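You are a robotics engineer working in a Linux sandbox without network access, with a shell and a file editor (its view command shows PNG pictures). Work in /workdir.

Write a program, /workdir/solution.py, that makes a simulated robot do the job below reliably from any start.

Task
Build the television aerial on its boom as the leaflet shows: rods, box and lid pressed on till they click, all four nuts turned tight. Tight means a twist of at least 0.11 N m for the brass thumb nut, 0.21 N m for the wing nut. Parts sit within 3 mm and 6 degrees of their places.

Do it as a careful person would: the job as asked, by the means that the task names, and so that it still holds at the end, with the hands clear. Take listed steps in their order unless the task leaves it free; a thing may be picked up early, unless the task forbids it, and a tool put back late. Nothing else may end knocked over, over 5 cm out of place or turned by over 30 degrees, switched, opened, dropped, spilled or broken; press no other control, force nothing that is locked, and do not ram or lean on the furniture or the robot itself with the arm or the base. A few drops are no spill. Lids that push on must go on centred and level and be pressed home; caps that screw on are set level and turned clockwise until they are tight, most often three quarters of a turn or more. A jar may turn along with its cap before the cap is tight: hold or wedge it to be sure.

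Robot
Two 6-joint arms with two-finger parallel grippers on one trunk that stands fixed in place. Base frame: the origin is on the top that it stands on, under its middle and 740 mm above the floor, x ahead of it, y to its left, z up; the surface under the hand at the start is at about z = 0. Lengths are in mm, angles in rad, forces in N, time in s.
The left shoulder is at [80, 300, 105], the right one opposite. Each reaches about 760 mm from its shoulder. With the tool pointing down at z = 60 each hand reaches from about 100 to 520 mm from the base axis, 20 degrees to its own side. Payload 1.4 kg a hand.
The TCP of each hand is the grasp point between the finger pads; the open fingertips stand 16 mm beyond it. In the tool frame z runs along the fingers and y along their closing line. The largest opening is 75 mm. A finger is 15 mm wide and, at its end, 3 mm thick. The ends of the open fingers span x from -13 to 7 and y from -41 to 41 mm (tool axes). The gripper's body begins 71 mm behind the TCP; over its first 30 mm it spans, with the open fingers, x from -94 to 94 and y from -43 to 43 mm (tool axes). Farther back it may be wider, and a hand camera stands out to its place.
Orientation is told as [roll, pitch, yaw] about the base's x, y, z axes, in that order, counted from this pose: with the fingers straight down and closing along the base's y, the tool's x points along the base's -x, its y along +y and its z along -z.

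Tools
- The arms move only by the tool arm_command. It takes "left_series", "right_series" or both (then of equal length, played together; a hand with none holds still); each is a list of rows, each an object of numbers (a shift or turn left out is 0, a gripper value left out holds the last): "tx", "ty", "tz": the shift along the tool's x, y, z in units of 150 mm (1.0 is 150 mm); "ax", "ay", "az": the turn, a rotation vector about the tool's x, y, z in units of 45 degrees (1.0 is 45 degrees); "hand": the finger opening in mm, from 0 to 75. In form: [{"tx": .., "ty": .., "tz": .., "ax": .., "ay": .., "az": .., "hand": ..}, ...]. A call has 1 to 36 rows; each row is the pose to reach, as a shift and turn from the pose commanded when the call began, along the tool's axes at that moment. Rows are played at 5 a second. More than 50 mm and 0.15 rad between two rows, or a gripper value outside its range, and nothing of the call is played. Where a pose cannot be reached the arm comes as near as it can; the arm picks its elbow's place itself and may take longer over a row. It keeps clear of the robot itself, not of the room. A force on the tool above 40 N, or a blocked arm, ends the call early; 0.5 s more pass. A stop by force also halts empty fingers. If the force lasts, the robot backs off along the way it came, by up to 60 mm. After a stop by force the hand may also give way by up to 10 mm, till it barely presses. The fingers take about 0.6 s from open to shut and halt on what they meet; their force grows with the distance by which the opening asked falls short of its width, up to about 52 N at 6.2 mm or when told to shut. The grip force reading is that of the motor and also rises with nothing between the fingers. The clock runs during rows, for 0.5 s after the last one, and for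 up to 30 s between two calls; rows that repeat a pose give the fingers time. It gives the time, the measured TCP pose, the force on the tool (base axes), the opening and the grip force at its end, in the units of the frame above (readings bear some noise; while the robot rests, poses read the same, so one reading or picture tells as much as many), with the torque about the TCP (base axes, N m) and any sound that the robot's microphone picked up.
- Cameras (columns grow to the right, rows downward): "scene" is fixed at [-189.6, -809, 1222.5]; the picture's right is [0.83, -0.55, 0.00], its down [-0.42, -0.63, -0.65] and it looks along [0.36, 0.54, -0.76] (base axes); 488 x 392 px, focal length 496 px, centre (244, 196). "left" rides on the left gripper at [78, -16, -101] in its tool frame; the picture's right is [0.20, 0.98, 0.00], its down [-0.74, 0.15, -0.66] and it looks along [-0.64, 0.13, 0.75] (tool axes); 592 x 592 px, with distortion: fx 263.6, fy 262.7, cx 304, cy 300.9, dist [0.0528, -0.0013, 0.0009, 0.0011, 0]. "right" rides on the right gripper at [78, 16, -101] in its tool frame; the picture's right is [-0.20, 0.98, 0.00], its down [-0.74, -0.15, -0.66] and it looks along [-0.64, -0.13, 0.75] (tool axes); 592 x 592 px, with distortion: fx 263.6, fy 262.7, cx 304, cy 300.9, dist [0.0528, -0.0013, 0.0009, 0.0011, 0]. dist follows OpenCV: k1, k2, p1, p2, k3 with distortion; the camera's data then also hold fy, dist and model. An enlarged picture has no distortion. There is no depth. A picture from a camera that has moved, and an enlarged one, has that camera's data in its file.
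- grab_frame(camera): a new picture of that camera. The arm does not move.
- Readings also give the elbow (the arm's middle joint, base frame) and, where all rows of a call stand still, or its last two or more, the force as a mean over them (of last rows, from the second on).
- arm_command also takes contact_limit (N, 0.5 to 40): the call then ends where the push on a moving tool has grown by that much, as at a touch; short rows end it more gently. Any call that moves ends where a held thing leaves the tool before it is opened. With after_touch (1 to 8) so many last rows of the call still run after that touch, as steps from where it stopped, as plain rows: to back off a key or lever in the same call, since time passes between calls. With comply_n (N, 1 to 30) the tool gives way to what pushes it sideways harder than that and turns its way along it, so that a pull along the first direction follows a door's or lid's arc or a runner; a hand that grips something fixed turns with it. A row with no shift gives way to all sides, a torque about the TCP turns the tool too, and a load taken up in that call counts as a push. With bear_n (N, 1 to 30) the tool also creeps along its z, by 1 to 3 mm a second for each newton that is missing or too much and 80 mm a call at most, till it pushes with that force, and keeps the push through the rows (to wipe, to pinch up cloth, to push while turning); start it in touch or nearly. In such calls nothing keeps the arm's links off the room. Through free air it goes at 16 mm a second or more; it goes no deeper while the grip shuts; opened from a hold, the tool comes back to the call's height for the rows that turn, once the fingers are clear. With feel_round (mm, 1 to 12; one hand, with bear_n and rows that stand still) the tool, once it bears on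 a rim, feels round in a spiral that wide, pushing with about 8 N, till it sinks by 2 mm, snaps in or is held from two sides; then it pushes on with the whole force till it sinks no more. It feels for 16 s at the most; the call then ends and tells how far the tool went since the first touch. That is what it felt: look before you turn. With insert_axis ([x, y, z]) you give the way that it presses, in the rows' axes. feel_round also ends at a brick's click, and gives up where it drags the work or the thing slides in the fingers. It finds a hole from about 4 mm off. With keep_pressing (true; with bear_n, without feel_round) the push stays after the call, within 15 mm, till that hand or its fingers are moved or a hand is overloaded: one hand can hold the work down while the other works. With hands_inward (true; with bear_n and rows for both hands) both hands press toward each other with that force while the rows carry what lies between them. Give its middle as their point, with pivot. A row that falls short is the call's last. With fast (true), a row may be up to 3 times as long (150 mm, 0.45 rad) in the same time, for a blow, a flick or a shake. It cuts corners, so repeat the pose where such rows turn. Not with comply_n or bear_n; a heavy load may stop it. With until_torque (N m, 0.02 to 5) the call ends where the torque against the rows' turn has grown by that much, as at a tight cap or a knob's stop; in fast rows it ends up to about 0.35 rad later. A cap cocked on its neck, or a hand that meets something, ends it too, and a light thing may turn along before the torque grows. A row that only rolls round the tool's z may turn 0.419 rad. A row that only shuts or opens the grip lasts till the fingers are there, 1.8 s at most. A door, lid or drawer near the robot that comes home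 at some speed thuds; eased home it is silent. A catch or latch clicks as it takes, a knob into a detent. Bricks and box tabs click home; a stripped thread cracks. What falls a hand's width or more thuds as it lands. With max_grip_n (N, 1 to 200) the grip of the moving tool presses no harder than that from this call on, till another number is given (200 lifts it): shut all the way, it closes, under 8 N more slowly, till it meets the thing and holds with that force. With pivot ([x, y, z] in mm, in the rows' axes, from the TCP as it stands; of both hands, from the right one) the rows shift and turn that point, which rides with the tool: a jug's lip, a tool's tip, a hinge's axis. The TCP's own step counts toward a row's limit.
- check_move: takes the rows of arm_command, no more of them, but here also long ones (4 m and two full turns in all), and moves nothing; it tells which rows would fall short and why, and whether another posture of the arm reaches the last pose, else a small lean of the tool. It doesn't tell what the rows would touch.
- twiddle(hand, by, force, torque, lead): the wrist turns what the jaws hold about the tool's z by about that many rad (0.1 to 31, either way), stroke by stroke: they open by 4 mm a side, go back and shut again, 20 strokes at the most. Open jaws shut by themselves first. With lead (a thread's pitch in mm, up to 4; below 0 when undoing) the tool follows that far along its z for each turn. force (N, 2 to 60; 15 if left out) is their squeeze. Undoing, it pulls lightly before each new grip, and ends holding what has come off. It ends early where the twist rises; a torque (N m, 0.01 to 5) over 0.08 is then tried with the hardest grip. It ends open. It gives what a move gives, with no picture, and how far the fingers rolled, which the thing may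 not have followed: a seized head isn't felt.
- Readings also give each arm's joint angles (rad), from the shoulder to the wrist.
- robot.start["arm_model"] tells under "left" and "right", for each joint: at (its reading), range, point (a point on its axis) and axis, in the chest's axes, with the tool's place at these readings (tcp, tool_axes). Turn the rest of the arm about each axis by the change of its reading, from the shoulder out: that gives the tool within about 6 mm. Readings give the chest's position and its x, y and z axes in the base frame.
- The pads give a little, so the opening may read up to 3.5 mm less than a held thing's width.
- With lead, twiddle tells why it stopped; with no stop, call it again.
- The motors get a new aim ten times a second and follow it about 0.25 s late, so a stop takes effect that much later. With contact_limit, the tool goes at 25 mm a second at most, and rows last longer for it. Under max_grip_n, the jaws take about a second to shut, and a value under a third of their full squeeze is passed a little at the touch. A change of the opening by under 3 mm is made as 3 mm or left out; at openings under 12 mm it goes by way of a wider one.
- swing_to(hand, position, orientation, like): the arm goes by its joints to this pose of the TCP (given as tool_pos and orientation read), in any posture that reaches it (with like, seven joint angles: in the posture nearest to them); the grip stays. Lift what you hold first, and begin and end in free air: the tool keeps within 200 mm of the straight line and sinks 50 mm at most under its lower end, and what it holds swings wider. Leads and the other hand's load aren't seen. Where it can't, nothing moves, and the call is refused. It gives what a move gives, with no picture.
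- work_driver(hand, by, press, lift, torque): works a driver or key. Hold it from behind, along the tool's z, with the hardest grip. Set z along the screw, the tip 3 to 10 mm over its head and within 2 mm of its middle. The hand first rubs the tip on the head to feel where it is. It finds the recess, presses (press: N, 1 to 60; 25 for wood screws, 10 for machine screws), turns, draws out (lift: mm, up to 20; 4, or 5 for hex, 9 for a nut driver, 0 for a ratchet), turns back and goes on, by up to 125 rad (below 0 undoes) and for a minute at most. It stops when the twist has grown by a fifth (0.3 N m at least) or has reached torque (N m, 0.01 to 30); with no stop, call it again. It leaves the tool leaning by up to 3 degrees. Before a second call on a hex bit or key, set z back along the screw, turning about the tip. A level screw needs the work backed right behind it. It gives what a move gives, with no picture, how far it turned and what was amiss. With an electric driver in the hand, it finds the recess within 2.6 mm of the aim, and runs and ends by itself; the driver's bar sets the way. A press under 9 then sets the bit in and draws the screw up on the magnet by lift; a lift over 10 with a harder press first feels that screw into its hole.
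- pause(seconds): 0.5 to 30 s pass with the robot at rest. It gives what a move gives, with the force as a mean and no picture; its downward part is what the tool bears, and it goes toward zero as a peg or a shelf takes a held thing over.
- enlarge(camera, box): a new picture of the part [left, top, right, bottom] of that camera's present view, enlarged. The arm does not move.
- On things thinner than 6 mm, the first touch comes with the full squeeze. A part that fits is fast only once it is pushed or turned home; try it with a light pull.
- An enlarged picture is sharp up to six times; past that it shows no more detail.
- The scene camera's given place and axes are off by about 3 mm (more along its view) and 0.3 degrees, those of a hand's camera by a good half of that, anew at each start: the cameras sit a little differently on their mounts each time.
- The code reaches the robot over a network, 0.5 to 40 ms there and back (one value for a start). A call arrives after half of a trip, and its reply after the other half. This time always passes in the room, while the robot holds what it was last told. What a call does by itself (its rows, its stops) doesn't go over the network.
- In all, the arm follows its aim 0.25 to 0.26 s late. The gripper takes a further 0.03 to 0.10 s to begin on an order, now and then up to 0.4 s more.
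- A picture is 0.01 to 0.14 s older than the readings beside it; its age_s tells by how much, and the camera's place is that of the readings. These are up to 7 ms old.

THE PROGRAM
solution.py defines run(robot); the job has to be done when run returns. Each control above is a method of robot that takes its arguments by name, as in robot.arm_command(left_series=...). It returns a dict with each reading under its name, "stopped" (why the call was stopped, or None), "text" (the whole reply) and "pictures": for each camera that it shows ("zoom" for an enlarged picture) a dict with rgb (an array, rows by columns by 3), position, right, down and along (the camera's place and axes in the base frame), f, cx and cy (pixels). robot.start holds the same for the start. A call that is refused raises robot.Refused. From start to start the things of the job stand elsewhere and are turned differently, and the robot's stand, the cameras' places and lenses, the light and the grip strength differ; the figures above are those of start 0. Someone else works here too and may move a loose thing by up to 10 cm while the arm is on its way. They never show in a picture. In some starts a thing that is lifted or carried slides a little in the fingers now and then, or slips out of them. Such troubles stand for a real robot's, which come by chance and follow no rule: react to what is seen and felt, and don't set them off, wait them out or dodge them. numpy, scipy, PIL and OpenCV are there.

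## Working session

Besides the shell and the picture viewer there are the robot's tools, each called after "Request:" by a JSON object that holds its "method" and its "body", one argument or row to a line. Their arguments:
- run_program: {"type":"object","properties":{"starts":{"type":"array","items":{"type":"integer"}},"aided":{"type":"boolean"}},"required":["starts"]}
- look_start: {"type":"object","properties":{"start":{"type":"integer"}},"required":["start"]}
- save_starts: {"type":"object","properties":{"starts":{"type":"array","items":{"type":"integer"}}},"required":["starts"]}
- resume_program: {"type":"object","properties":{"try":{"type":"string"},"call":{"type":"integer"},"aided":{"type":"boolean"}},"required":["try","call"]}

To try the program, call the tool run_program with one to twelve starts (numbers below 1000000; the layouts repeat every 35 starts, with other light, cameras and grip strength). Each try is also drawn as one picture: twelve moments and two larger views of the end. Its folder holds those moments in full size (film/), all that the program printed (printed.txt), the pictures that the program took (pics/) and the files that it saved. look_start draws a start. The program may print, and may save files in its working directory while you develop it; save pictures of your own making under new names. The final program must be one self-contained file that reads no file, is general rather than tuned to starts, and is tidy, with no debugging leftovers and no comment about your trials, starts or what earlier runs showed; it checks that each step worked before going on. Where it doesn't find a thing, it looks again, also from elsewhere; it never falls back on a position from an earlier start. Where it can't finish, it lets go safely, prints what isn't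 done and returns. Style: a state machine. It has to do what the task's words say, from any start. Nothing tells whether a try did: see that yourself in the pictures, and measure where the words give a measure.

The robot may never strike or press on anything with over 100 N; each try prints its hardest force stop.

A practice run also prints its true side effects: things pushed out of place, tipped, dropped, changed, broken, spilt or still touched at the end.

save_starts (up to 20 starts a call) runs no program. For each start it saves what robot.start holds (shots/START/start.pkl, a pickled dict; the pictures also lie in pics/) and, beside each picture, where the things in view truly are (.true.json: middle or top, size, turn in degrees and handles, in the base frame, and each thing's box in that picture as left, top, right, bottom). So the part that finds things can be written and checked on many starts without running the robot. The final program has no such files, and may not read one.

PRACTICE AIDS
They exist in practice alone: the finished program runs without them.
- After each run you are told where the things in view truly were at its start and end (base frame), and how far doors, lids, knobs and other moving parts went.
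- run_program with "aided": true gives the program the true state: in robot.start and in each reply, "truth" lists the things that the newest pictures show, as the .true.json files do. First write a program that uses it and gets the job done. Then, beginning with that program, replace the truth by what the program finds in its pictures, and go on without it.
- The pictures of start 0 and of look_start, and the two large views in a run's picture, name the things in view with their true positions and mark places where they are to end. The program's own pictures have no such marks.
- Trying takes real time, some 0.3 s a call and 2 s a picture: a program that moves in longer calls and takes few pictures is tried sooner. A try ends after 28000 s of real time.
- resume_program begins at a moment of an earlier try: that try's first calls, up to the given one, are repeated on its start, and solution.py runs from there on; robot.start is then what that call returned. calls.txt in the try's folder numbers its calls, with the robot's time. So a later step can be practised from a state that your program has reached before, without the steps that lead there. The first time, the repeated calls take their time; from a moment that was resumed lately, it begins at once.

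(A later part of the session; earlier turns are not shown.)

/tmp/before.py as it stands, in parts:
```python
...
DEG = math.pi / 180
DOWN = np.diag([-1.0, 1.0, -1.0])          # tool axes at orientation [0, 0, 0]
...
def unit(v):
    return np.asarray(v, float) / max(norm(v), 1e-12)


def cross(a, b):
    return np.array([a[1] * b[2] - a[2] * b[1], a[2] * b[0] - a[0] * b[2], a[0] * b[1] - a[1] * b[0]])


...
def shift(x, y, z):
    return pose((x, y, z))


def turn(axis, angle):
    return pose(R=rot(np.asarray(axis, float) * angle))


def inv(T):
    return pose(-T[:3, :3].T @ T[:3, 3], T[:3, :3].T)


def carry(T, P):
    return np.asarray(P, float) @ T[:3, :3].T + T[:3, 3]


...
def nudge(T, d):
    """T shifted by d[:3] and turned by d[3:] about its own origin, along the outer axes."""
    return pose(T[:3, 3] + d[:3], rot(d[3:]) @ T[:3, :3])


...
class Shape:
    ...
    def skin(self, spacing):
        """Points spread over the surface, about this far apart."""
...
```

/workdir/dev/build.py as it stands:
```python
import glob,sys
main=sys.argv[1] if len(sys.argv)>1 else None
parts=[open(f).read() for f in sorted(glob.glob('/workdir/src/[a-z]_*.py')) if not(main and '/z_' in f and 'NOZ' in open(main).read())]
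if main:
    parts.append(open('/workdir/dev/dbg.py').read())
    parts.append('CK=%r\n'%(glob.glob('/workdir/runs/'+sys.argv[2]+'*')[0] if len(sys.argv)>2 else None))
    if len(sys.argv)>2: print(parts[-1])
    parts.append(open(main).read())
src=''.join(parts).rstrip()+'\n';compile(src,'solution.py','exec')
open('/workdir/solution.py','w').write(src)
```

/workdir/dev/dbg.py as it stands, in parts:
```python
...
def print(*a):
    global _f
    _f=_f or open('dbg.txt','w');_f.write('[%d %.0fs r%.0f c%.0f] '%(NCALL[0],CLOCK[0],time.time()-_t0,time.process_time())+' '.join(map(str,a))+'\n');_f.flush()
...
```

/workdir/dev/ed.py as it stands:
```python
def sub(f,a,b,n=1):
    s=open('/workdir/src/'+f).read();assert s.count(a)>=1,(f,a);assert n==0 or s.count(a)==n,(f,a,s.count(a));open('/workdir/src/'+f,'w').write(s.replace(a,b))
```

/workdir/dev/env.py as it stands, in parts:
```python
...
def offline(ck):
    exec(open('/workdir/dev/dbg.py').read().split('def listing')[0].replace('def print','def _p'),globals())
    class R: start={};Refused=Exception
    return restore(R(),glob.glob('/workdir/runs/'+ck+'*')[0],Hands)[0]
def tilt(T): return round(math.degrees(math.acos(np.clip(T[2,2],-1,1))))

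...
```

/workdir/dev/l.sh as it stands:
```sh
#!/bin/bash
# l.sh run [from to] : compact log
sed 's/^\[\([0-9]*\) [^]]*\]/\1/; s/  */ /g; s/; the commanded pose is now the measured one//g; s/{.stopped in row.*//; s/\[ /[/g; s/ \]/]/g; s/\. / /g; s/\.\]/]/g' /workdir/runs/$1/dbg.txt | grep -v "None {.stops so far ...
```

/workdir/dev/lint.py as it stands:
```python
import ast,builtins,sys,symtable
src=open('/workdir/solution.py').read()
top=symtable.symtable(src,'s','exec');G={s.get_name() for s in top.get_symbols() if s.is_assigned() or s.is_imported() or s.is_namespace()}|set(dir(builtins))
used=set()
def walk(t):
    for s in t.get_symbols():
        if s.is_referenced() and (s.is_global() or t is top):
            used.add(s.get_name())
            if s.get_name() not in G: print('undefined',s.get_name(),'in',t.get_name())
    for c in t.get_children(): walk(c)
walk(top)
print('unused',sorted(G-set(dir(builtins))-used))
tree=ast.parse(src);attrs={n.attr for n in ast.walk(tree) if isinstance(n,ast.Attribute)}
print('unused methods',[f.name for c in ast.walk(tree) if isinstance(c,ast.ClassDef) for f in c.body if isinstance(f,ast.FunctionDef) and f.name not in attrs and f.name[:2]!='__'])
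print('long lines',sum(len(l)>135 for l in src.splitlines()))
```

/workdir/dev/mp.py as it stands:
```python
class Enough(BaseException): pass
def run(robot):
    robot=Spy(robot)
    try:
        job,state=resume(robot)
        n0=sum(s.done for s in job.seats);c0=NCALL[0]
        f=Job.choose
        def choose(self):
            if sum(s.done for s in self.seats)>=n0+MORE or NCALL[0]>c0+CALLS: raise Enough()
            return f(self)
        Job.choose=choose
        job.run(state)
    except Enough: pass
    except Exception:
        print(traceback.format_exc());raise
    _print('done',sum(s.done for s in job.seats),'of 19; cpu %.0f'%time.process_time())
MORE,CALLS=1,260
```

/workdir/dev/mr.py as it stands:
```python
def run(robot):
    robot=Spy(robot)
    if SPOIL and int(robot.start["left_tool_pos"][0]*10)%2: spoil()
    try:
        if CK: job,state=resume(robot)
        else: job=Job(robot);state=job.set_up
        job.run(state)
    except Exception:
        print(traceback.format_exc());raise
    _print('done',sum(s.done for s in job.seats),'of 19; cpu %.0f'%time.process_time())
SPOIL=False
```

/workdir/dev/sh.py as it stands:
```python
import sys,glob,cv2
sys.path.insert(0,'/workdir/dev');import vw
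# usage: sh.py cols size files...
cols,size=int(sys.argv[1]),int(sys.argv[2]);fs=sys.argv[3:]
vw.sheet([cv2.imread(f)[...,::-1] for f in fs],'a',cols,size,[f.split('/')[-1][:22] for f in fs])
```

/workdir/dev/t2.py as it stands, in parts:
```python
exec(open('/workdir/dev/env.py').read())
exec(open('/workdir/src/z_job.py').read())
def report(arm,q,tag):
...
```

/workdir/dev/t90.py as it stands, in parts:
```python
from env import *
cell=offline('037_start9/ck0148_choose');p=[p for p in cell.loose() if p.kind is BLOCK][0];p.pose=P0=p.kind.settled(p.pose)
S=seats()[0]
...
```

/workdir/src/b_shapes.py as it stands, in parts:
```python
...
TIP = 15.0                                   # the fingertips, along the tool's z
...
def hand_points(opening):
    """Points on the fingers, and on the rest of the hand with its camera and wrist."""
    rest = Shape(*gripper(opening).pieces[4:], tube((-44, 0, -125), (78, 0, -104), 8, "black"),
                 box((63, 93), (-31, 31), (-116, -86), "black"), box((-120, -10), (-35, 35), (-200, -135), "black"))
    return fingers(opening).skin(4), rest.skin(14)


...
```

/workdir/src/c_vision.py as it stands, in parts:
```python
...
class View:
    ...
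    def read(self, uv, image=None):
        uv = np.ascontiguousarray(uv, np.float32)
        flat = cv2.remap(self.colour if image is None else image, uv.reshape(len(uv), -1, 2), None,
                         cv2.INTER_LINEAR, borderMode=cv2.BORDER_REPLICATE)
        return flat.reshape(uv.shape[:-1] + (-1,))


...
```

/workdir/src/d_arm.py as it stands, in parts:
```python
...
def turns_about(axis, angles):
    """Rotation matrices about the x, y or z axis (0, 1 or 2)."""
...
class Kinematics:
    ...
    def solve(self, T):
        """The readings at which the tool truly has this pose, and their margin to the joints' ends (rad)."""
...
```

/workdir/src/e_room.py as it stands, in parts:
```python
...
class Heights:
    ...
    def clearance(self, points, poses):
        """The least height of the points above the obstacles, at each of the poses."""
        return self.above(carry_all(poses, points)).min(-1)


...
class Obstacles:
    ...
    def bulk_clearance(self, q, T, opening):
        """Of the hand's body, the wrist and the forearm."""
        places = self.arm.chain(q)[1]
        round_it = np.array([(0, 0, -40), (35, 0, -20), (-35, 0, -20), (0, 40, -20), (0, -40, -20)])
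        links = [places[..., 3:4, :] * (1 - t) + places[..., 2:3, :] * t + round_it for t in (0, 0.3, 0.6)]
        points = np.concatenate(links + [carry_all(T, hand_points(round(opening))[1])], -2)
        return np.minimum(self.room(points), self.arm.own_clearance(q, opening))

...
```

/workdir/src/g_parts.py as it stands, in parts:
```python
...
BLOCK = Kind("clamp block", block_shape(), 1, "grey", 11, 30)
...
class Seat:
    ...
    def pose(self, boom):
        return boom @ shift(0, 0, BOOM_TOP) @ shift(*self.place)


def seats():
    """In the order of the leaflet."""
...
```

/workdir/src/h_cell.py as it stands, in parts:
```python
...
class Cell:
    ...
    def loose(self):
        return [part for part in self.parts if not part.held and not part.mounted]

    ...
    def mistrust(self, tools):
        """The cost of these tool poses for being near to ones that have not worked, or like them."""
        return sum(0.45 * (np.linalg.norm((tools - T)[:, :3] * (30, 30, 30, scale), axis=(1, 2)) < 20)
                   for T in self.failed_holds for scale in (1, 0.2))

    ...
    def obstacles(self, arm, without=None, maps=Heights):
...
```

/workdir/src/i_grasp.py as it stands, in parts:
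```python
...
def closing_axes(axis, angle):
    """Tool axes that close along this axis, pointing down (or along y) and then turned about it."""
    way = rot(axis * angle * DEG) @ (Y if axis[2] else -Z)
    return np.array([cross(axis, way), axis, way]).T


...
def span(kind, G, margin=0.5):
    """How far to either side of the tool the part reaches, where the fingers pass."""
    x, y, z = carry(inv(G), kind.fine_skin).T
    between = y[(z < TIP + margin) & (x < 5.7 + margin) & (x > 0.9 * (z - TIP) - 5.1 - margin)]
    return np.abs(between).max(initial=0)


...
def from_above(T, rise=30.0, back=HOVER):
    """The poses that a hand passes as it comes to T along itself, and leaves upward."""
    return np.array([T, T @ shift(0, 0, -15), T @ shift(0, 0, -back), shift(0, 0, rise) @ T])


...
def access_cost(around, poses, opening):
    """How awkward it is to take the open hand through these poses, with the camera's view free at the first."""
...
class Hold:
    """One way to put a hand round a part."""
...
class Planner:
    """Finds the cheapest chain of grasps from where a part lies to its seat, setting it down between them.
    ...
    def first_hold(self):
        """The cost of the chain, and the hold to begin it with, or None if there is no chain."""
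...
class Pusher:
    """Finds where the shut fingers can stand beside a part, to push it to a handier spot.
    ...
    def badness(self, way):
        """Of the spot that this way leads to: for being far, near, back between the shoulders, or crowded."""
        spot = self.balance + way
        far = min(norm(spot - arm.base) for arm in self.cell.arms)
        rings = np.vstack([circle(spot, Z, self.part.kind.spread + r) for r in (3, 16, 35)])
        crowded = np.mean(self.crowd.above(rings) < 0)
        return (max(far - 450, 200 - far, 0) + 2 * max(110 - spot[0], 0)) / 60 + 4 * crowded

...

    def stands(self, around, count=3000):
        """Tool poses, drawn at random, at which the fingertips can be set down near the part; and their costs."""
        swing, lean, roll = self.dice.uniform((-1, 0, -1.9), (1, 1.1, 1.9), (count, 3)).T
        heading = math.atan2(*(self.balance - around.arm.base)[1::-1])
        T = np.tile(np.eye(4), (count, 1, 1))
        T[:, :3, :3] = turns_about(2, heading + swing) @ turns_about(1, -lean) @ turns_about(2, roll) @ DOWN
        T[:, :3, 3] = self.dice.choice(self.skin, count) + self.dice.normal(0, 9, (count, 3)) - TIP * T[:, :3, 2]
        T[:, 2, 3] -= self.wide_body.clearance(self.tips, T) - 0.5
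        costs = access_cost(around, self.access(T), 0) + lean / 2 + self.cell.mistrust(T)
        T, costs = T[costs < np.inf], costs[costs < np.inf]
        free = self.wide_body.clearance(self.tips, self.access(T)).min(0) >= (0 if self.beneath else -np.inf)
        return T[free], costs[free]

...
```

```bash
cd /workdir && python dev/sh.py 2 760 shots/9/pics/000_scene.png runs/044_start9/d0152_001_hover_clamp_block.jpg runs/044_start9/d0168_002_notice.jpg runs/044_start9/d0192_005_hover_clamp_block.jpg; grep -n "^def _block\|^def block\|BLOCK *=" -A12 src/b_shapes.py src/g_parts.py | cut -d- -f3- | head -50; grep -n "def finger_pieces" -A18 src/b_shapes.py | cut -d- -f2-
```

```text
src/b_shapes.py:94:def block_shape():
    items = []
    for s in (1, -1):
        items += [tube((0, s * 26, 0), (0, s * 26, 22), 10, "black"), hole((0, s * 26, 22), Z, 3.4),
                  prism([(0, 0), (s * 21, 0), (s * 21, 20), (s * 14, 20), (0, 7)], 0, (-9, 9), "black")]
    return Shape(*items)


def strap_shape():
    items = [prism([(-8, 16), (8, 16), (6.5, 12), (-6.5, 12)], 0, (-9, 9), "steel")]
    for s in (1, -1):
        items += [tube((0, s * 26, 0), (0, s * 26, 4), 10, "steel"), hole((0, s * 26, 4), Z, 3.4),
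                  prism([(s * 8, 16), (s * 6.5, 12), (s * 17, 0.3), (s * 19, 4)], 0, (-9, 9), "steel")]

src/g_parts.py:70:BLOCK = Kind("clamp block", block_shape(), 1, "grey", 11, 30)
STRAP = Kind("strap", strap_shape(), 1, "grey", 6, 32)
WING_NUT = Kind("wing nut", wing_nut_shape(), 2, "grey", 9, 15, rock=25, perches=[(0.27, -1, 0), (-0.27, -1, 0)])
THUMB_NUT = Kind("thumb nut", thumb_nut_shape(), 2, "yellow", 8.5, 9, spins=20)
BASE = Kind("box base", base_shape(), 1, "yellow", 5, 25)
DIPOLE = Kind("dipole", dipole_shape(), 1, "grey", 14, 14, spins=1, perches=[-Z])
BOARD = Kind("board", board_shape(), 1, "green", 3, 22)
LID = Kind("lid", lid_shape(), 1, "yellow", 17.5, 25)
UNKNOWN = Kind("unknown thing", Shape(tube((0, 0, 0), (0, 0, 30), 15, "black")), 0, "any", 8, 0, spins=20)
KINDS = (BLOCK, STRAP, WING_NUT, BASE, DIPOLE, BOARD, THUMB_NUT, LID, REFLECTOR, ROD)


@dataclass(eq=False)
10:def finger_pieces(opening):
    pieces = []
    for s in (1, -1):
        def section(z, xs, ys):
            return [(x, s * (opening / 2 + y), z) for x in xs for y in ys]

        pieces += [Piece(section(14.8, (5.5, -5.1), (0, 2.7)) + section(7.3, (6.1,), (0, 4))
                         + section(1.2, (-17.3,), (0,)) + section(-12.1, (5.9, -29.3), (0.8, 7.3)),
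                         "black", creases=False),
                   Piece(section(-11.1, (5.9, -28.6), (0.8, 6.9)) + section(-51.2, (5.7, -64.8), (3.2, 23.9)),
                         "black", creases=False)]
    return pieces


@functools.lru_cache(200)
def fingers(opening):
    """The two fingers, with only the edges that stand out against what lies behind them."""
    shape = Shape(*finger_pieces(opening))
    za, zb = shape.edges[:, 2], shape.edges[:, 5]
```

View /workdir/v/a.jpg

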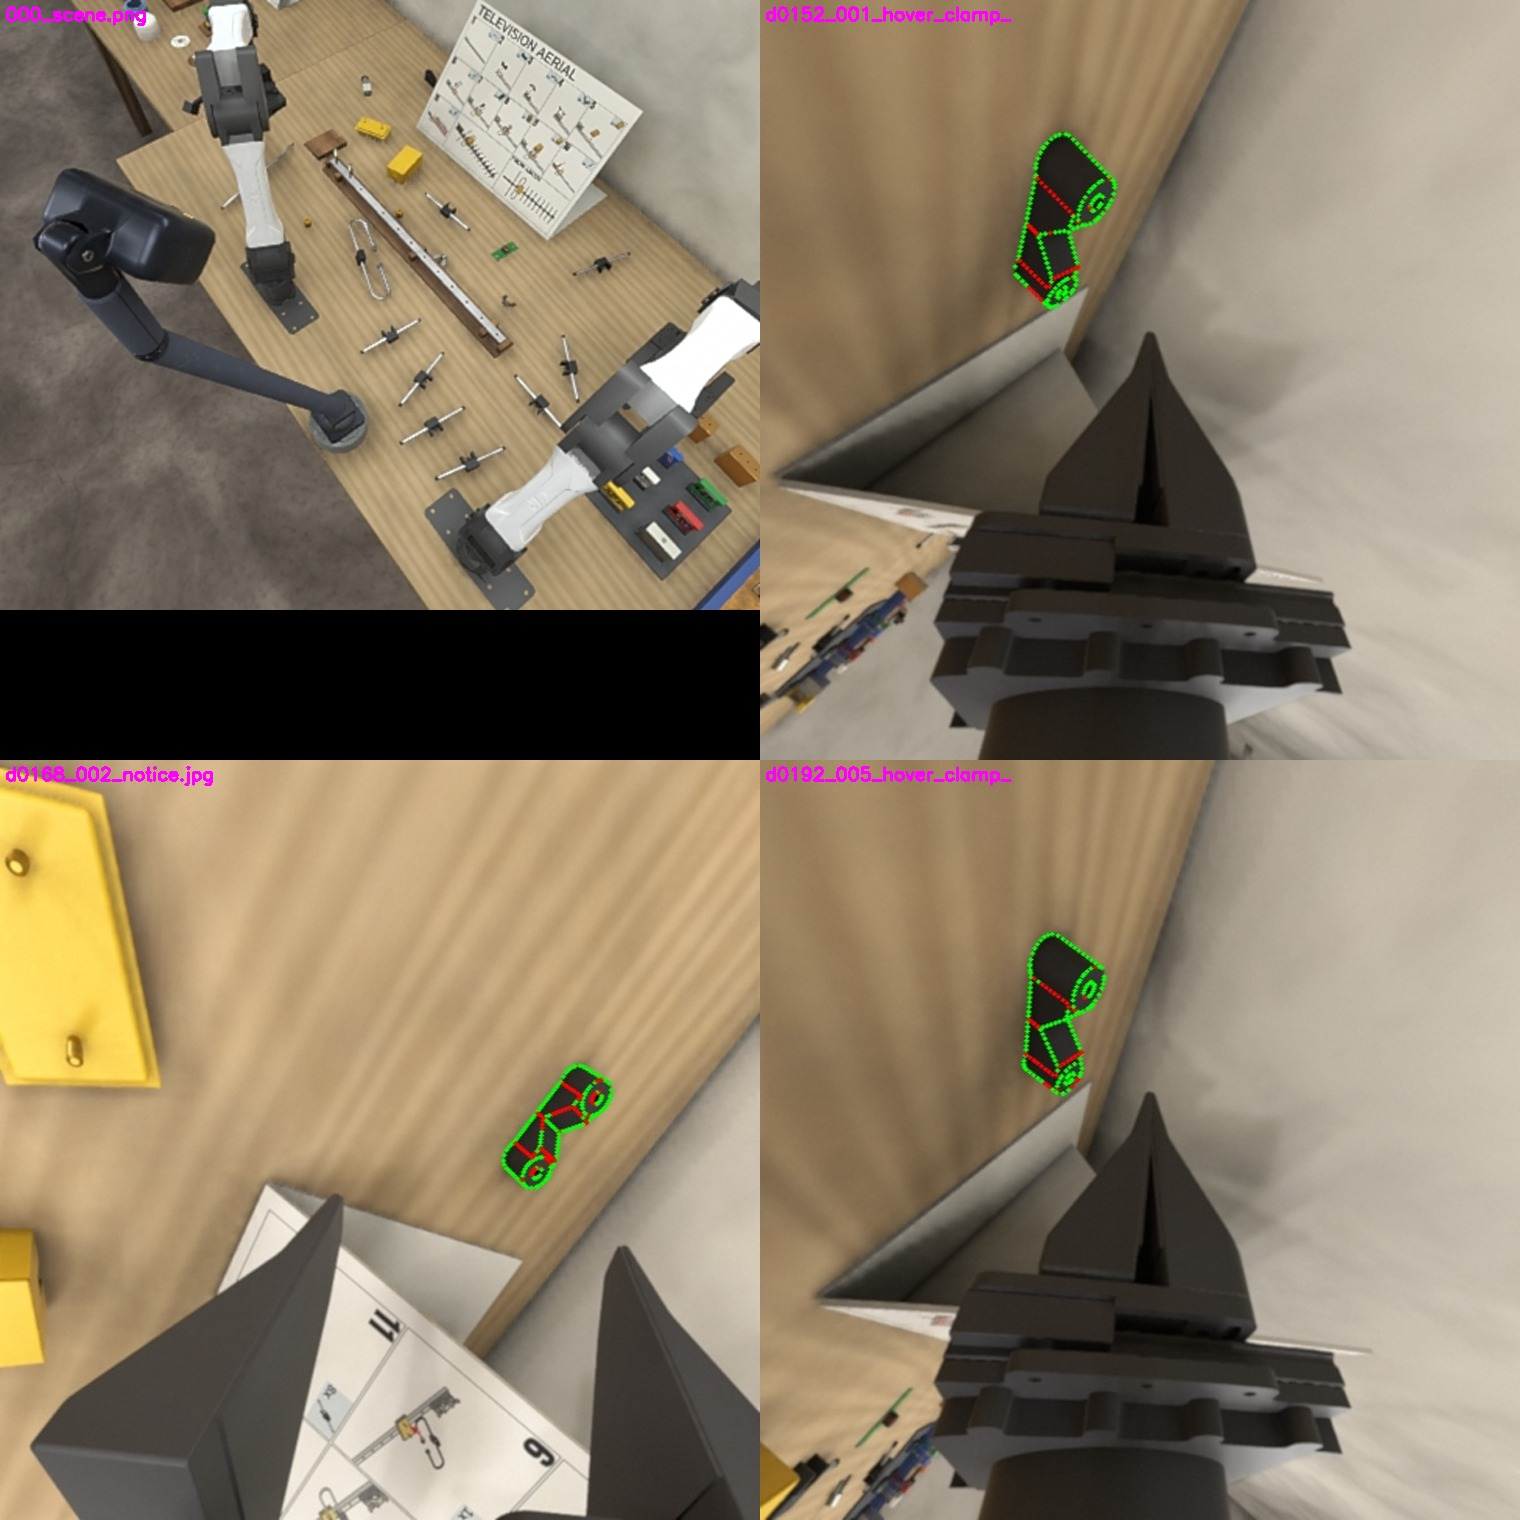

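```bash
cd /workdir && cat > dev/t1.py <<'E'
exec(open('/workdir/dev/env.py').read())
exec(open('/workdir/src/z_job.py').read())
cell=offline('037_start9/ck0148_choose')
part=[p for p in cell.loose() if p.kind is BLOCK][0]
part.pose=shift(687,575,0)@turn(Z,-4*DEG)
print(cell.leaflet[:3,3],cell.boom[:3,3]);arm=cell.arms[0];ar=cell.obstacles(arm,part)
for yaw in (0,10,15,20,25,30):
  for lean in (40,44,48,52):
    best=None
    for z,beyond in ((13,4),(16,4)):
      for s in (1,-1):
        T=part.pose@turn(Z,yaw*DEG)@pose((0,0,z),closing_axes(Y*s,-s*lean))@shift(0,0,beyond-TIP)
        P=from_above(T[None]);q,m=arm.solve(P)
        if m.min()<-0.5: continue
        tips=ar.tight.clearance(hand_points(75)[0],P).min();bulk=ar.bulk_clearance(q,P,75).min()
        print(yaw,lean,z,s,T[:3,2],'margin %.2f tips %.0f bulk %.0f'%(m.min(),tips,bulk),'span',round(span(BLOCK,inv(part.pose)@T),1),access_cost(ar,P,75)) if z==16 else 0
E
export OMP_NUM_THREADS=1 OPENBLAS_NUM_THREADS=1; python dev/t1.py
```

```text
[564.63 277.02   0.  ] [331.69 218.63   0.  ]
0 48 16 1 [ 0.74 -0.05 -0.67] margin -0.39 tips 9 bulk 12 span 36.1 [inf]
0 52 16 1 [ 0.79 -0.05 -0.62] margin -0.22 tips 9 bulk 2 span 36.1 [inf]
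10 44 16 1 [ 0.69  0.07 -0.72] margin -0.46 tips 9 bulk 0 span 35.6 [inf]
10 48 16 1 [ 0.74  0.08 -0.67] margin -0.26 tips 9 bulk 0 span 35.6 [inf]
10 52 16 1 [ 0.78  0.08 -0.62] margin -0.07 tips 9 bulk 0 span 35.6 [inf]
15 44 16 1 [ 0.68  0.13 -0.72] margin -0.41 tips -35 bulk -67 span 35.2 [inf]
15 48 16 1 [ 0.73  0.14 -0.67] margin -0.21 tips -35 bulk -54 span 35.2 [inf]
15 52 16 1 [ 0.77  0.15 -0.62] margin -0.03 tips -35 bulk -85 span 35.2 [inf]
20 44 16 1 [ 0.67  0.19 -0.72] margin -0.39 tips -69 bulk -123 span 34.5 [inf]
20 48 16 1 [ 0.71  0.2  -0.67] margin -0.18 tips -124 bulk -128 span 34.5 [inf]
20 52 16 1 [ 0.76  0.22 -0.62] margin 0.00 tips -128 bulk -135 span 34.5 [inf]
25 44 16 1 [ 0.65  0.25 -0.72] margin -0.37 tips -137 bulk -169 span 33.6 [inf]
25 48 16 1 [ 0.69  0.27 -0.67] margin -0.17 tips -169 bulk -172 span 33.6 [inf]
25 52 16 1 [ 0.74  0.28 -0.62] margin 0.02 tips -155 bulk -176 span 33.6 [inf]
30 44 16 1 [ 0.62  0.3  -0.72] margin -0.37 tips -184 bulk -188 span 32.5 [inf]
30 48 16 1 [ 0.67  0.33 -0.67] margin -0.17 tips -184 bulk -176 span 32.5 [inf]
30 52 16 1 [ 0.71  0.35 -0.62] margin 0.02 tips -177 bulk -179 span 32.5 [inf]
```

```bash
cd /workdir && for r in 043 044; do echo == $r; W=170 dev/l.sh ${r}_start9 0 400 | grep -v "hold.follow\|^148 [a-z]" | head -42; done; ls -t dev | head -30 | tr '\n' ' '
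```

```text
== 043
148 > choose 
148 > approach clamp block
152 refind clamp block 0.78 moved [-1.81 2.53 -8.09 0.1 0.39 0.41] vs rest [-7.93 -0.12 0.64]
152 > push clamp block
157 > look_round clamp block
160 notice +clamp block[689 578 2] 0.69
160 > choose clamp block
160 chain clamp block [689 578 11] tilt 0 cost inf
160 pull False ('left', array([675., 603., 34]), array([0.83, -0.14, -0.54]), 'way', array([-90., 0., 0]), np.float64(5.9))
160 > approach clamp block
163 refind clamp block 0.76 moved [-0.21 -2.7 -8.39 -0.12 0.43 -0.14] vs rest [-8.28 0.05 0.68]
163 notice +unknown thing[713 569 8] 0.00 +unknown thing[728 615 8] 0.00 +unknown thing[721 658 8] 0.00
163 > push clamp block
168 > look_round clamp block
172 notice +strap[473 691 4] 0.50 +unknown thing[689 601 8] 0.00 -strap[547 670 3]
175 notice +clamp block[686 576 5] 0.68 -unknown thing[713 569 8] -unknown thing[689 601 8]
175 > choose clamp block
175 chain clamp block [686 576 11] tilt 0 cost inf
175 pull False ('left', array([674., 603., 34]), array([0.84, -0.27, -0.47]), 'way', array([-87., -23., 0]), np.float64(6.03))
175 > approach clamp block
178 refind clamp block 0.75 moved [3.35 1.37 -8.66 0.53 0.07 1.41] vs rest [-8.26 -0.06 0.41]
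178 notice +unknown thing[725 654 8] 0.00 -unknown thing[721 658 8]
178 > push clamp block
183 > look_round clamp block
189 notice +clamp block[667 578 0] 0.75 -unknown thing[728 615 8] -unknown thing[725 654 8]
189 > choose clamp block
189 chain clamp block [667 578 10] tilt 89 cost inf
189 pull False ('left', array([664., 586., 31]), array([0.8 , -0.33, -0.5]), 'way', array([-87., -23., 0]), np.float64(4.91))
189 > approach clamp block
192 refind clamp block 0.75 moved [0.8 -6.7 -8.58 -0.06 0.48 -0.53] vs rest [-8.51 -0.2 0.6]
192 > push clamp block
197 > look_round clamp block
201 notice +clamp block[643 569 4] 0.67
201 > choose clamp block
201 chain clamp block [643 569 10] tilt 89 cost inf
201 pull False ('left', array([629., 561., 32]), array([0.74, -0.04, -0.67]), 'way', array([-90., 0., 0]), np.float64(4.48))
201 > approach clamp block
204 refind clamp block 0.75 moved [2.26 -2.44 -9.2 0.18 -0.21 -0.48] vs rest [-8.9 -0.46 -0.01]
204 notice +unknown thing[595 518 8] 0.00 +unknown thing[722 595 8] 0.00 +unknown thing[732 651 8] 0.00 +unknown thing[644 508 8] 0.00 +unknown thing[668 573 8] 0.00
204 > push clamp block
209 > look_round clamp block
212 notice +clamp block[643 568 3] 0.65 -unknown thing[595 518 8] -unknown thing[668 573 8]
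== 044
148 > choose 
148 > approach clamp block
152 refind clamp block 0.78 moved [-1.64 2 -8.52 0.01 0.32 0.4] vs rest [-8.36 -0.21 0.57]
152 > push clamp block
152 T T[687, 575, 11] -94 0 roll 1.679150615638323 y [0.55 0.25 0.79]
153 push 0 None tip-part [-0.2 5.5 57.9] F [1.2 0.5 0.6]
154 push 0 None tip-part [-1.1 5 22.8] F [-7.7 -5.2 -1.1]
155 push 2.5 None tip-part [-3.4 5.2 19.1] F [-3.6 -2.8 1.8]
156 T T[687, 577, 11] -94 0
157 push 5 None tip-part [-5.9 3.6 13.3] F [-3.3 -1.6 4.4]
158 T T[687, 581, 11] -95 0
159 push 5 None tip-part [-26.3 7.5 2.9] F [-3.3 -1.4 1.7]
160 T T[688, 581, 11] -95 0
161 push 5 None tip-part [-47.2 14.9 3.1] F [2.6 2.3 2.8]
162 T T[688, 581, 11] -95 0
163 push 5 None tip-part [-91.3 28.3 4.7] F [0.8 0.5 2.5]
164 T T[688, 581, 11] -95 0
165 > look_round clamp block
168 notice +clamp block[690 581 2] 0.69
168 > choose clamp block
168 chain clamp block [690 581 11] tilt 0 cost inf
168 pull False ('left', array([676., 606., 35]), array([0.83, -0.14, -0.54]), 'way', array([-90., 0., 0]), np.float64(5.93))
168 > approach clamp block
171 refind clamp block 0.75 moved [-0.96 -4.8 -9.78 -0.23 0.54 -0.2] vs rest [-9.62 0.02 0.69]
171 > push clamp block
171 T T[688, 581, 11] -95 0 roll 1.5714002344951892 y [0.56 0.32 0.76]
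172 push 0 None tip-part [-2.1 24.2 63] F [2.8 2.7 0.7]
173 push 0 None tip-part [-1.7 24.5 28.9] F [2.6 2.1 -0.2]
174 push 2.5 None tip-part [-2.7 24.1 25.8] F [-9.5 -6.9 1.4]
175 T T[688, 581, 11] -95 0
176 push 5 None tip-part [-3.3 24.2 25.1] F [2.4 1.3 4.9]
177 T T[688, 581, 11] -95 0
178 push 5 None tip-part [-28.3 18.1 3.9] F [-2.1 -1.5 0.9]
179 T T[690, 580, 11] -93 0
180 push 5 None tip-part [-49 15.9 4.1] F [1.6 0.5 1.8]
181 T T[690, 580, 11] -93 0
182 push 5 None tip-part [-94.7 15.1 6.5] F [0.7 1.5 3.6]
183 T T[690, 580, 11] -93 0
184 > look_round clamp block
188 notice +unknown thing[471 681 8] 0.00 +clamp block[691 579 2] 0.66 -strap[547 670 3]
188 > choose clamp block
188 chain clamp block [691 579 11] tilt 0 cost inf
t1.py e1.py wrap.py t2.py t100.py dbg.py t99.py ml.py t98.py t97.py t96.py mr.py t95.py t94.py env.py t93.py jam.py t92.py t91.py mq.py t90.py mp.py t89.py t85.py t84.py t83.py t82.py picks.py t88.py t87.py 
```

```bash
cd /workdir && cat > dev/t1.py <<'E'
exec(open('/workdir/dev/env.py').read())
exec(open('/workdir/src/z_job.py').read())
cell=offline('037_start9/ck0148_choose')
part=[p for p in cell.loose() if p.kind is BLOCK][0]
for P in (shift(687,575,0)@turn(Z,-4*DEG),shift(667,578,0)@turn(Z,-4*DEG)@BLOCK.rests[1],shift(643,569,0)@turn(Z,-4*DEG)@BLOCK.rests[1],shift(643,569,0)@turn(Z,-4*DEG),shift(610,569,0)@turn(Z,-4*DEG)@BLOCK.rests[1]):
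    part.pose=P;t=time.time()
    pu=Pusher(cell,part,False);ar=pu.around[0];Ts=[];Cs=[]
    for k in range(40):
        T,c=pu.stands(ar);Ts.append(T);Cs.append(c)
    T=np.concatenate(Ts);c=np.concatenate(Cs)
    print('pose',P[:3,3],tilt(P),len(T),'chain',Planner(cell,part,seats()[0]).first_hold()[0],round(time.time()-t))
    for way in ((-90,0,0),(-78,-45,0),(-78,45,0)):
        way=np.array(way,float);d=-pu.body.clearance(pu.tips,pose(18*unit(way))@T)
        for i in np.argsort(-d)[:2]: print('  ',way[:2],'depth %.1f'%d[i],'tip',carry(T[i],(0,0,TIP))-part.core*(1,1,0),'z',T[i,:3,2],'y',T[i,:3,1],'c %.1f'%c[i])
E
export OMP_NUM_THREADS=1 OPENBLAS_NUM_THREADS=1; python dev/t1.py
```

```text
pose [687. 575.   0.] 0 266 chain inf 5
   [-90.   0.] depth 4.3 tip [30.56 16.42 21.49] z [ 0.86 -0.18 -0.48] y [0.51 0.24 0.83] c 0.6
   [-90.   0.] depth 2.3 tip [19.35 12.23 22.67] z [ 0.8  -0.29 -0.52] y [ 0.54 -0.02  0.84] c 1.3
   [-78. -45.] depth 3.7 tip [16.52 40.71 22.22] z [ 0.88 -0.02 -0.47] y [0.44 0.36 0.82] c 0.5
   [-78. -45.] depth 2.3 tip [20.04 33.21 22.92] z [ 0.85 -0.23 -0.47] y [0.49 0.08 0.87] c 0.7
   [-78.  45.] depth 2.3 tip [19.35 12.23 22.67] z [ 0.8  -0.29 -0.52] y [ 0.54 -0.02  0.84] c 1.3
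   [-78.  45.] depth 2.0 tip [30.56 16.42 21.49] z [ 0.86 -0.18 -0.48] y [0.51 0.24 0.83] c 0.6
pose [677.97 577.23  10.08] 90 980 chain inf 4
   [-90.   0.] depth 4.4 tip [31.13 17.39 18.54] z [ 0.86 -0.12 -0.49] y [0.5  0.09 0.86] c 0.5
   [-90.   0.] depth 2.8 tip [35.62 16.07 18.67] z [ 0.86 -0.17 -0.48] y [0.5  0.25 0.83] c 0.5
   [-78. -45.] depth 6.1 tip [10.2  51.5  13.13] z [ 0.76  0.17 -0.63] y [-0.57 -0.29 -0.77] c 1.3
   [-78. -45.] depth 4.5 tip [10.97 51.15 15.77] z [ 0.8   0.1  -0.59] y [0.5  0.45 0.74] c 0.5
   [-78.  45.] depth 4.4 tip [31.13 17.39 18.54] z [ 0.86 -0.12 -0.49] y [0.5  0.09 0.86] c 0.5
   [-78.  45.] depth 2.8 tip [21.32  2.05 20.98] z [ 0.82 -0.28 -0.49] y [0.55 0.18 0.82] c 0.5
pose [653.97 568.23  10.08] 90 3022 chain inf 6
   [-90.   0.] depth 7.0 tip [31.51  8.89 16.84] z [ 0.74 -0.34 -0.57] y [0.65 0.18 0.74] c 1.1
   [-90.   0.] depth 3.8 tip [ 24.03 -35.92  17.86] z [ 0.78 -0.2  -0.6 ] y [-0.59  0.11 -0.8 ] c 1.7
   [-78. -45.] depth 12.6 tip [ 5.32 48.74  7.62] z [ 0.79  0.04 -0.62] y [-0.62  0.05 -0.78] c 0.7
   [-78. -45.] depth 11.4 tip [ 9.73 49.49 10.49] z [ 0.83  0.03 -0.56] y [-0.52  0.43 -0.74] c 0.9
   [-78.  45.] depth 3.9 tip [31.51  8.89 16.84] z [ 0.74 -0.34 -0.57] y [0.65 0.18 0.74] c 1.1
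   [-78.  45.] depth 3.8 tip [ 24.03 -35.92  17.86] z [ 0.78 -0.2  -0.6 ] y [-0.59  0.11 -0.8 ] c 1.7
pose [643. 569.   0.] 0 3332 chain inf 5
   [-90.   0.] depth 6.3 tip [28.58 34.5  16.88] z [ 0.76 -0.16 -0.63] y [0.64 0.05 0.77] c 0.6
   [-90.   0.] depth 6.3 tip [28.06 32.62 16.66] z [ 0.72 -0.08 -0.69] y [0.68 0.3  0.67] c 1.2
   [-78. -45.] depth 8.5 tip [28.06 32.62 16.66] z [ 0.72 -0.08 -0.69] y [0.68 0.3  0.67] c 1.2
   [-78. -45.] depth 8.1 tip [18.87 42.29 17.87] z [ 0.79  0.   -0.61] y [0.51 0.54 0.67] c 0.8
   [-78.  45.] depth 4.4 tip [18.68  2.88 20.97] z [ 0.75 -0.33 -0.57] y [0.62 0.06 0.78] c 1.2
   [-78.  45.] depth 3.9 tip [29.52  9.03 18.84] z [ 0.74 -0.34 -0.57] y [0.65 0.18 0.74] c 1.0
pose [620.97 568.23  10.08] 90 9348 chain inf 6
   [-90.   0.] depth 9.5 tip [30.67 -8.56 13.09] z [ 0.64 -0.31 -0.7 ] y [0.76 0.22 0.61] c 0.8
   [-90.   0.] depth 9.2 tip [35.46 34.25 15.35] z [ 0.76  0.09 -0.65] y [0.23 0.89 0.39] c 0.6
   [-78. -45.] depth 17.9 tip [20.82 51.98  2.04] z [ 0.78 -0.03 -0.62] y [-0.62  0.04 -0.78] c 0.9
   [-78. -45.] depth 12.6 tip [ 5.32 48.74  7.62] z [ 0.78  0.06 -0.62] y [-0.62  0.03 -0.78] c 0.5
   [-78.  45.] depth 9.0 tip [33.29 11.78 13.88] z [ 0.71  0.16 -0.68] y [-0.26  0.96 -0.05] c 0.6
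   [-78.  45.] depth 9.0 tip [30.81 -3.79 14.17] z [ 0.72 -0.11 -0.68] y [0.26 0.96 0.11] c 0.8
```

```bash
cd /workdir && cat > dev/e1.py <<'E'
exec(open('dev/ed.py').read())
s=open('src/i_grasp.py').read()
a=s.index('    def stands(self, around, count=3000):')
s=s[:a]+'''    def scattered(self, arm, count=3000):
        """Tool poses, drawn at random, with the fingertips near the part."""
        swing, lean, roll = self.dice.uniform((-1, 0, -1.9), (1, 1.1, 1.9), (count, 3)).T
        heading = math.atan2(*(self.balance - arm.base)[1::-1])
        T = np.tile(np.eye(4), (count, 1, 1))
        T[:, :3, :3] = turns_about(2, heading + swing) @ turns_about(1, -lean) @ turns_about(2, roll) @ DOWN
        T[:, :3, 3] = self.dice.choice(self.skin, count) + self.dice.normal(0, 9, (count, 3)) - TIP * T[:, :3, 2]
        return T

    def varied(self, tool, count=400):
        """Tool poses, drawn at random, that differ a little from this one."""
        return np.array([nudge(tool, d) for d in self.dice.normal(0, (5, 5, 0, 0.06, 0.06, 0.06), (count, 6))])

    def stands(self, around, T):
        """Those of the poses at which the fingertips can be set down beside the part; and their costs."""
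        T[:, 2, 3] -= self.wide_body.clearance(self.tips, T) - 0.5
        costs = access_cost(around, self.access(T), 0) + np.arccos(-T[:, 2, 2]) / 2 + self.cell.mistrust(T)
        T, costs = T[costs < np.inf], costs[costs < np.inf]
        free = self.wide_body.clearance(self.tips, self.access(T)).min(0) >= (0 if self.beneath else -np.inf)
        return T[free], costs[free]

    def depth(self, T, way):
        """How far below its top the fingers catch the part."""
        return -self.body.clearance(self.tips, pose(18 * unit(way)) @ T)

    def slip_cost(self, T, way):
        """For the risk that the part does not follow: least where the fingers catch it low and in line with its middle."""
        ends, depth = T[:, :3, 3] + TIP * T[:, :3, 2], self.depth(T, way)
        aside = np.abs((ends - self.balance) @ cross(Z, unit(way))) / (3 + 0.5 * self.part.kind.spread)
        return np.where(depth > 0.5, 6 / np.maximum(depth, 4) + np.maximum(5 - depth, 0), np.inf) + aside

    def improve(self, best, around, tools, ways):
        """The best hold for pushing, of the one so far and those at these poses."""
        T, costs = self.stands(around, tools)
        for way in ways if len(T) else ():
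            totals = costs + self.slip_cost(T, way) + self.badness(way)
            few = [i for i in np.argsort(totals)[:12] if totals[i] < (best.cost if best else np.inf)]
            passed = np.concatenate([self.access(pose(share * way) @ T[few]) for share in (0.25, 0.5, 0.75, 1)])
            for i, cost in zip(few, access_cost(around, passed, 0)):
                if totals[i] + cost < (best.cost if best else np.inf):
                    off = -35 * T[i, :3, 2] if self.beneath else max(25, self.skin[:, 2].max() + 8) * Z
                    best = Hold(around.arm, None, T[i], 0, totals[i] + cost, way, off)
        return best

    def find(self, gain):
        """The best hold for pushing, or None.  As long as it is a poor one, the poses next to it are tried as well."""
        best, ways = None, self.ways(gain)
        for draws, around in itertools.product(range(25), self.around):
            if not ways or best and best.cost < 4 and draws > 2:
                break
            best = self.improve(best, around, self.scattered(around.arm), ways)
            if best and best.cost > 4 and best.arm is around.arm:
                best = self.improve(best, around, self.varied(best.tool), ways)
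        return best if best and self.depth(best.tool, best.way) > 4 else None
'''
open('src/i_grasp.py','w').write(s)
E
python dev/e1.py; grep -n "Pusher" dev/dbg.py; cat > dev/t1.py <<'E'
exec(open('/workdir/dev/env.py').read())
exec(open('/workdir/src/z_job.py').read())
cell=offline('037_start9/ck0148_choose')
part=[p for p in cell.loose() if p.kind is BLOCK][0]
for P in (shift(687,575,0)@turn(Z,-4*DEG),shift(690,571,0)@turn(Z,-4*DEG),shift(689,578,0)@turn(Z,-4*DEG),shift(667,578,0)@turn(Z,-4*DEG)@BLOCK.rests[1],shift(643,569,0)@turn(Z,-4*DEG)@BLOCK.rests[1],shift(643,569,0)@turn(Z,-4*DEG)):
    part.pose=P;t=time.time();cell.looks.append((Z,Z))
    pu=Pusher(cell,part,False);h=pu.find(.2)
    if h: print(P[:2,3],tilt(P),'depth %.1f'%pu.depth(h.tool,h.way),'tip',carry(h.tool,(0,0,TIP))-part.core*(1,1,0),'z',h.tool[:3,2],'y',h.tool[:3,1],h.way,'c %.1f'%h.cost,round(time.time()-t),h.arm.solve(h.tool)[1].round(2))
    else: print('none')
E
export OMP_NUM_THREADS=1 OPENBLAS_NUM_THREADS=1; python dev/t1.py
```

```text
107:_wrap(Pusher,'find',_pf)
[687. 575.] 0 depth 5.2 tip [26.05 11.91 20.05] z [ 0.83 -0.19 -0.53] y [0.56 0.12 0.82] [-90.   0.   0.] c 5.0 6 0.14
[690. 571.] 0 depth 5.0 tip [27.31 15.01 20.13] z [ 0.83 -0.19 -0.52] y [0.55 0.09 0.83] [-90.   0.   0.] c 5.4 5 0.13
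[689. 578.] 0 depth 5.2 tip [26.43 13.13 19.88] z [ 0.83 -0.15 -0.53] y [0.55 0.1  0.83] [-90.   0.   0.] c 5.1 5 0.16
[677.97 577.23] 90 depth 5.6 tip [31.56  8.89 17.69] z [ 0.81 -0.19 -0.56] y [0.58 0.14 0.8 ] [-90.   0.   0.] c 4.4 6 0.22
[653.97 568.23] 90 depth 6.2 tip [32.1   9.86 16.41] z [ 0.77 -0.27 -0.58] y [0.64 0.17 0.75] [-86.93 -23.29   0.  ] c 3.9 5 0.24
[643. 569.] 0 depth 5.4 tip [28.99  8.13 18.23] z [ 0.75 -0.29 -0.59] y [0.65 0.17 0.74] [-86.93 -23.29   0.  ] c 4.0 2 0.22
```

```bash
cd /workdir && export OMP_NUM_THREADS=1 OPENBLAS_NUM_THREADS=1; python dev/build.py dev/mp.py 037_start9/ck0148_choose
```

```text
CK='/workdir/runs/037_start9/ck0148_choose_.pkl'
```

Request:
{"method": "resume_program", "body": {
  "try": "037_start9",
  "call": 148,
  "aided": true
}}

```text
start 9: the program ran to its end; ended at 421 s after 99 calls; force stops 0; side effects: none; picture: runs/051_start9/film.png
truly, at the start (base frame, mm): folded dipole middle [248.0, 252.0, 11.0], turned -20.0 degrees; matching board middle [487.0, 100.0, 7.0], turned -92.0 degrees; mast clamp block middle [687.0, 575.0, 11.0], turned -94.0 degrees; mast clamp strap middle [548.0, 672.0, 8.0], turned -118.0 degrees; short aerial rod middle [140.0, -186.0, 8.0], turned -103.0 degrees; short aerial rod middle [307.0, -183.0, 8.0], turned -1.0 degrees; short aerial rod middle [177.0, 86.0, 8.0], turned -95.0 degrees; short aerial rod middle [130.0, -102.0, 8.0], turned 83.0 degrees; short aerial rod middle [619.0, -47.0, 8.0], turned 76.0 degrees; short aerial rod middle [401.0, -166.0, 8.0], turned -34.0 degrees; short aerial rod middle [170.0, -22.0, 8.0], turned 104.0 degrees; short aerial rod middle [456.0, 248.0, 8.0], turned -175.0 degrees; long reflector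 rod middle [181.0, 580.0, 8.0], turned -73.0 degrees; junction box base middle [469.0, 536.0, 19.0], turned -153.0 degrees; junction box lid middle [455.0, 399.0, 18.0], turned -73.0 degrees; wing nut middle [406.0, 6.0, 5.0], turned 92.0 degrees
truly, at the end (base frame, mm): folded dipole middle [248.0, 252.0, 11.0], turned -20.0 degrees; matching board middle [487.0, 100.0, 7.0], turned -92.0 degrees; mast clamp block middle [329.0, 457.0, 42.0], turned 90.0 degrees; mast clamp strap middle [548.0, 672.0, 8.0], turned -118.0 degrees; short aerial rod middle [140.0, -186.0, 8.0], turned -103.0 degrees; short aerial rod middle [307.0, -183.0, 8.0], turned -1.0 degrees; short aerial rod middle [177.0, 86.0, 8.0], turned -95.0 degrees; short aerial rod middle [130.0, -102.0, 8.0], turned 83.0 degrees; short aerial rod middle [619.0, -47.0, 8.0], turned 76.0 degrees; short aerial rod middle [401.0, -166.0, 8.0], turned -34.0 degrees; short aerial rod middle [170.0, -22.0, 8.0], turned 104.0 degrees; short aerial rod middle [456.0, 248.0, 8.0], turned -175.0 degrees; long reflector rod middle [181.0, 580.0, 8.0], turned -73.0 degrees; junction box base middle [469.0, 536.0, 19.0], turned -153.0 degrees; brass thumb nut middle [196.0, 400.0, 9.0], turned 71.0 degrees; junction box lid middle [455.0, 399.0, 18.0], turned -73.0 degrees
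done 1 of 19; cpu 17
```

```bash
cd /workdir; W=150 dev/l.sh 051_start9 0 9999 | grep "chain\|pull\|: \|held\|dest\|tick" | head -40
```

```text
148 chain clamp block [690 570 11] tilt 0 cost inf
148 pull False ('left', array([706., 590., 28]), array([0.83, -0.17, -0.53]), 'way', array([-90., 0., 0]), np.float64(5.41))
161 chain clamp block [610 573 11] tilt 0 cost inf
161 pull False ('left', array([626., 570., 26]), array([0.68, -0.25, -0.69]), 'way', array([-58., 16., 0]), np.float64(3.42))
173 chain clamp block [561 580 11] tilt 0 cost 3.57 left w 20 z [0.23 0.46 -0.85] 
207 held clamp block True [0.88, 0.88] G [0.8 -0 1.1 -0.1 -0.4 1.2] gap 19.2
207 dest ([165.0, 480.0, 0.0], 0)
214 chain clamp block [165 480 11] tilt 0 cost 0.00 left w 18 z [0 0 -1] M
223 held clamp block True [0.89, 0.89] G [0 0 1 -0.1 -0.3 0.3] gap 17.6
247 > tick_off clamp block
```

```bash
cd /workdir && export OMP_NUM_THREADS=1 OPENBLAS_NUM_THREADS=1; W=130 dev/l.sh 051_start9 173 207 | head -14; cp -r src src_bak8; python dev/build.py; python dev/lint.py; awk 'length>120' solution.py; python dev/build.py dev/mr.py
```

```text
173 notice +clamp block[561 580 5] 0.77
173 > choose clamp block
173 chain clamp block [561 580 11] tilt 0 cost 3.57 left w 20 z [0.23 0.46 -0.85] 
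173 > approach clamp block
177 refind clamp block 0.8 moved [-2.77 4.3 -5.47 0.57 -0.26 0.07] vs rest [-5.37 0.59 0.18]
177 hold.follow [-2.77 4.3 -5.47 0.57 -0.26 0.07] floor -5.7 score 
177 > pick clamp block
179 hold.follow [1.71 -2.75 0.01 -0.2 0.76 -0.23] floor -5.6 score 0.85
204 settled [1.75 -1.15 3.04] -> [-0.57 1.28 1.73 0.19 0.19 -0] calls 24 F [-3.3 -1.7 -0.6]
207 held clamp block True [0.88, 0.88] G [0.8 -0 1.1 -0.1 -0.4 1.2] gap 19.2
207 > put_down clamp block
207 dest ([165.0, 480.0, 0.0], 0)
unused ['run']
unused methods []
long lines 0
        """For the risk that the part does not follow: least where the fingers catch it low and in line with its middle."""
```

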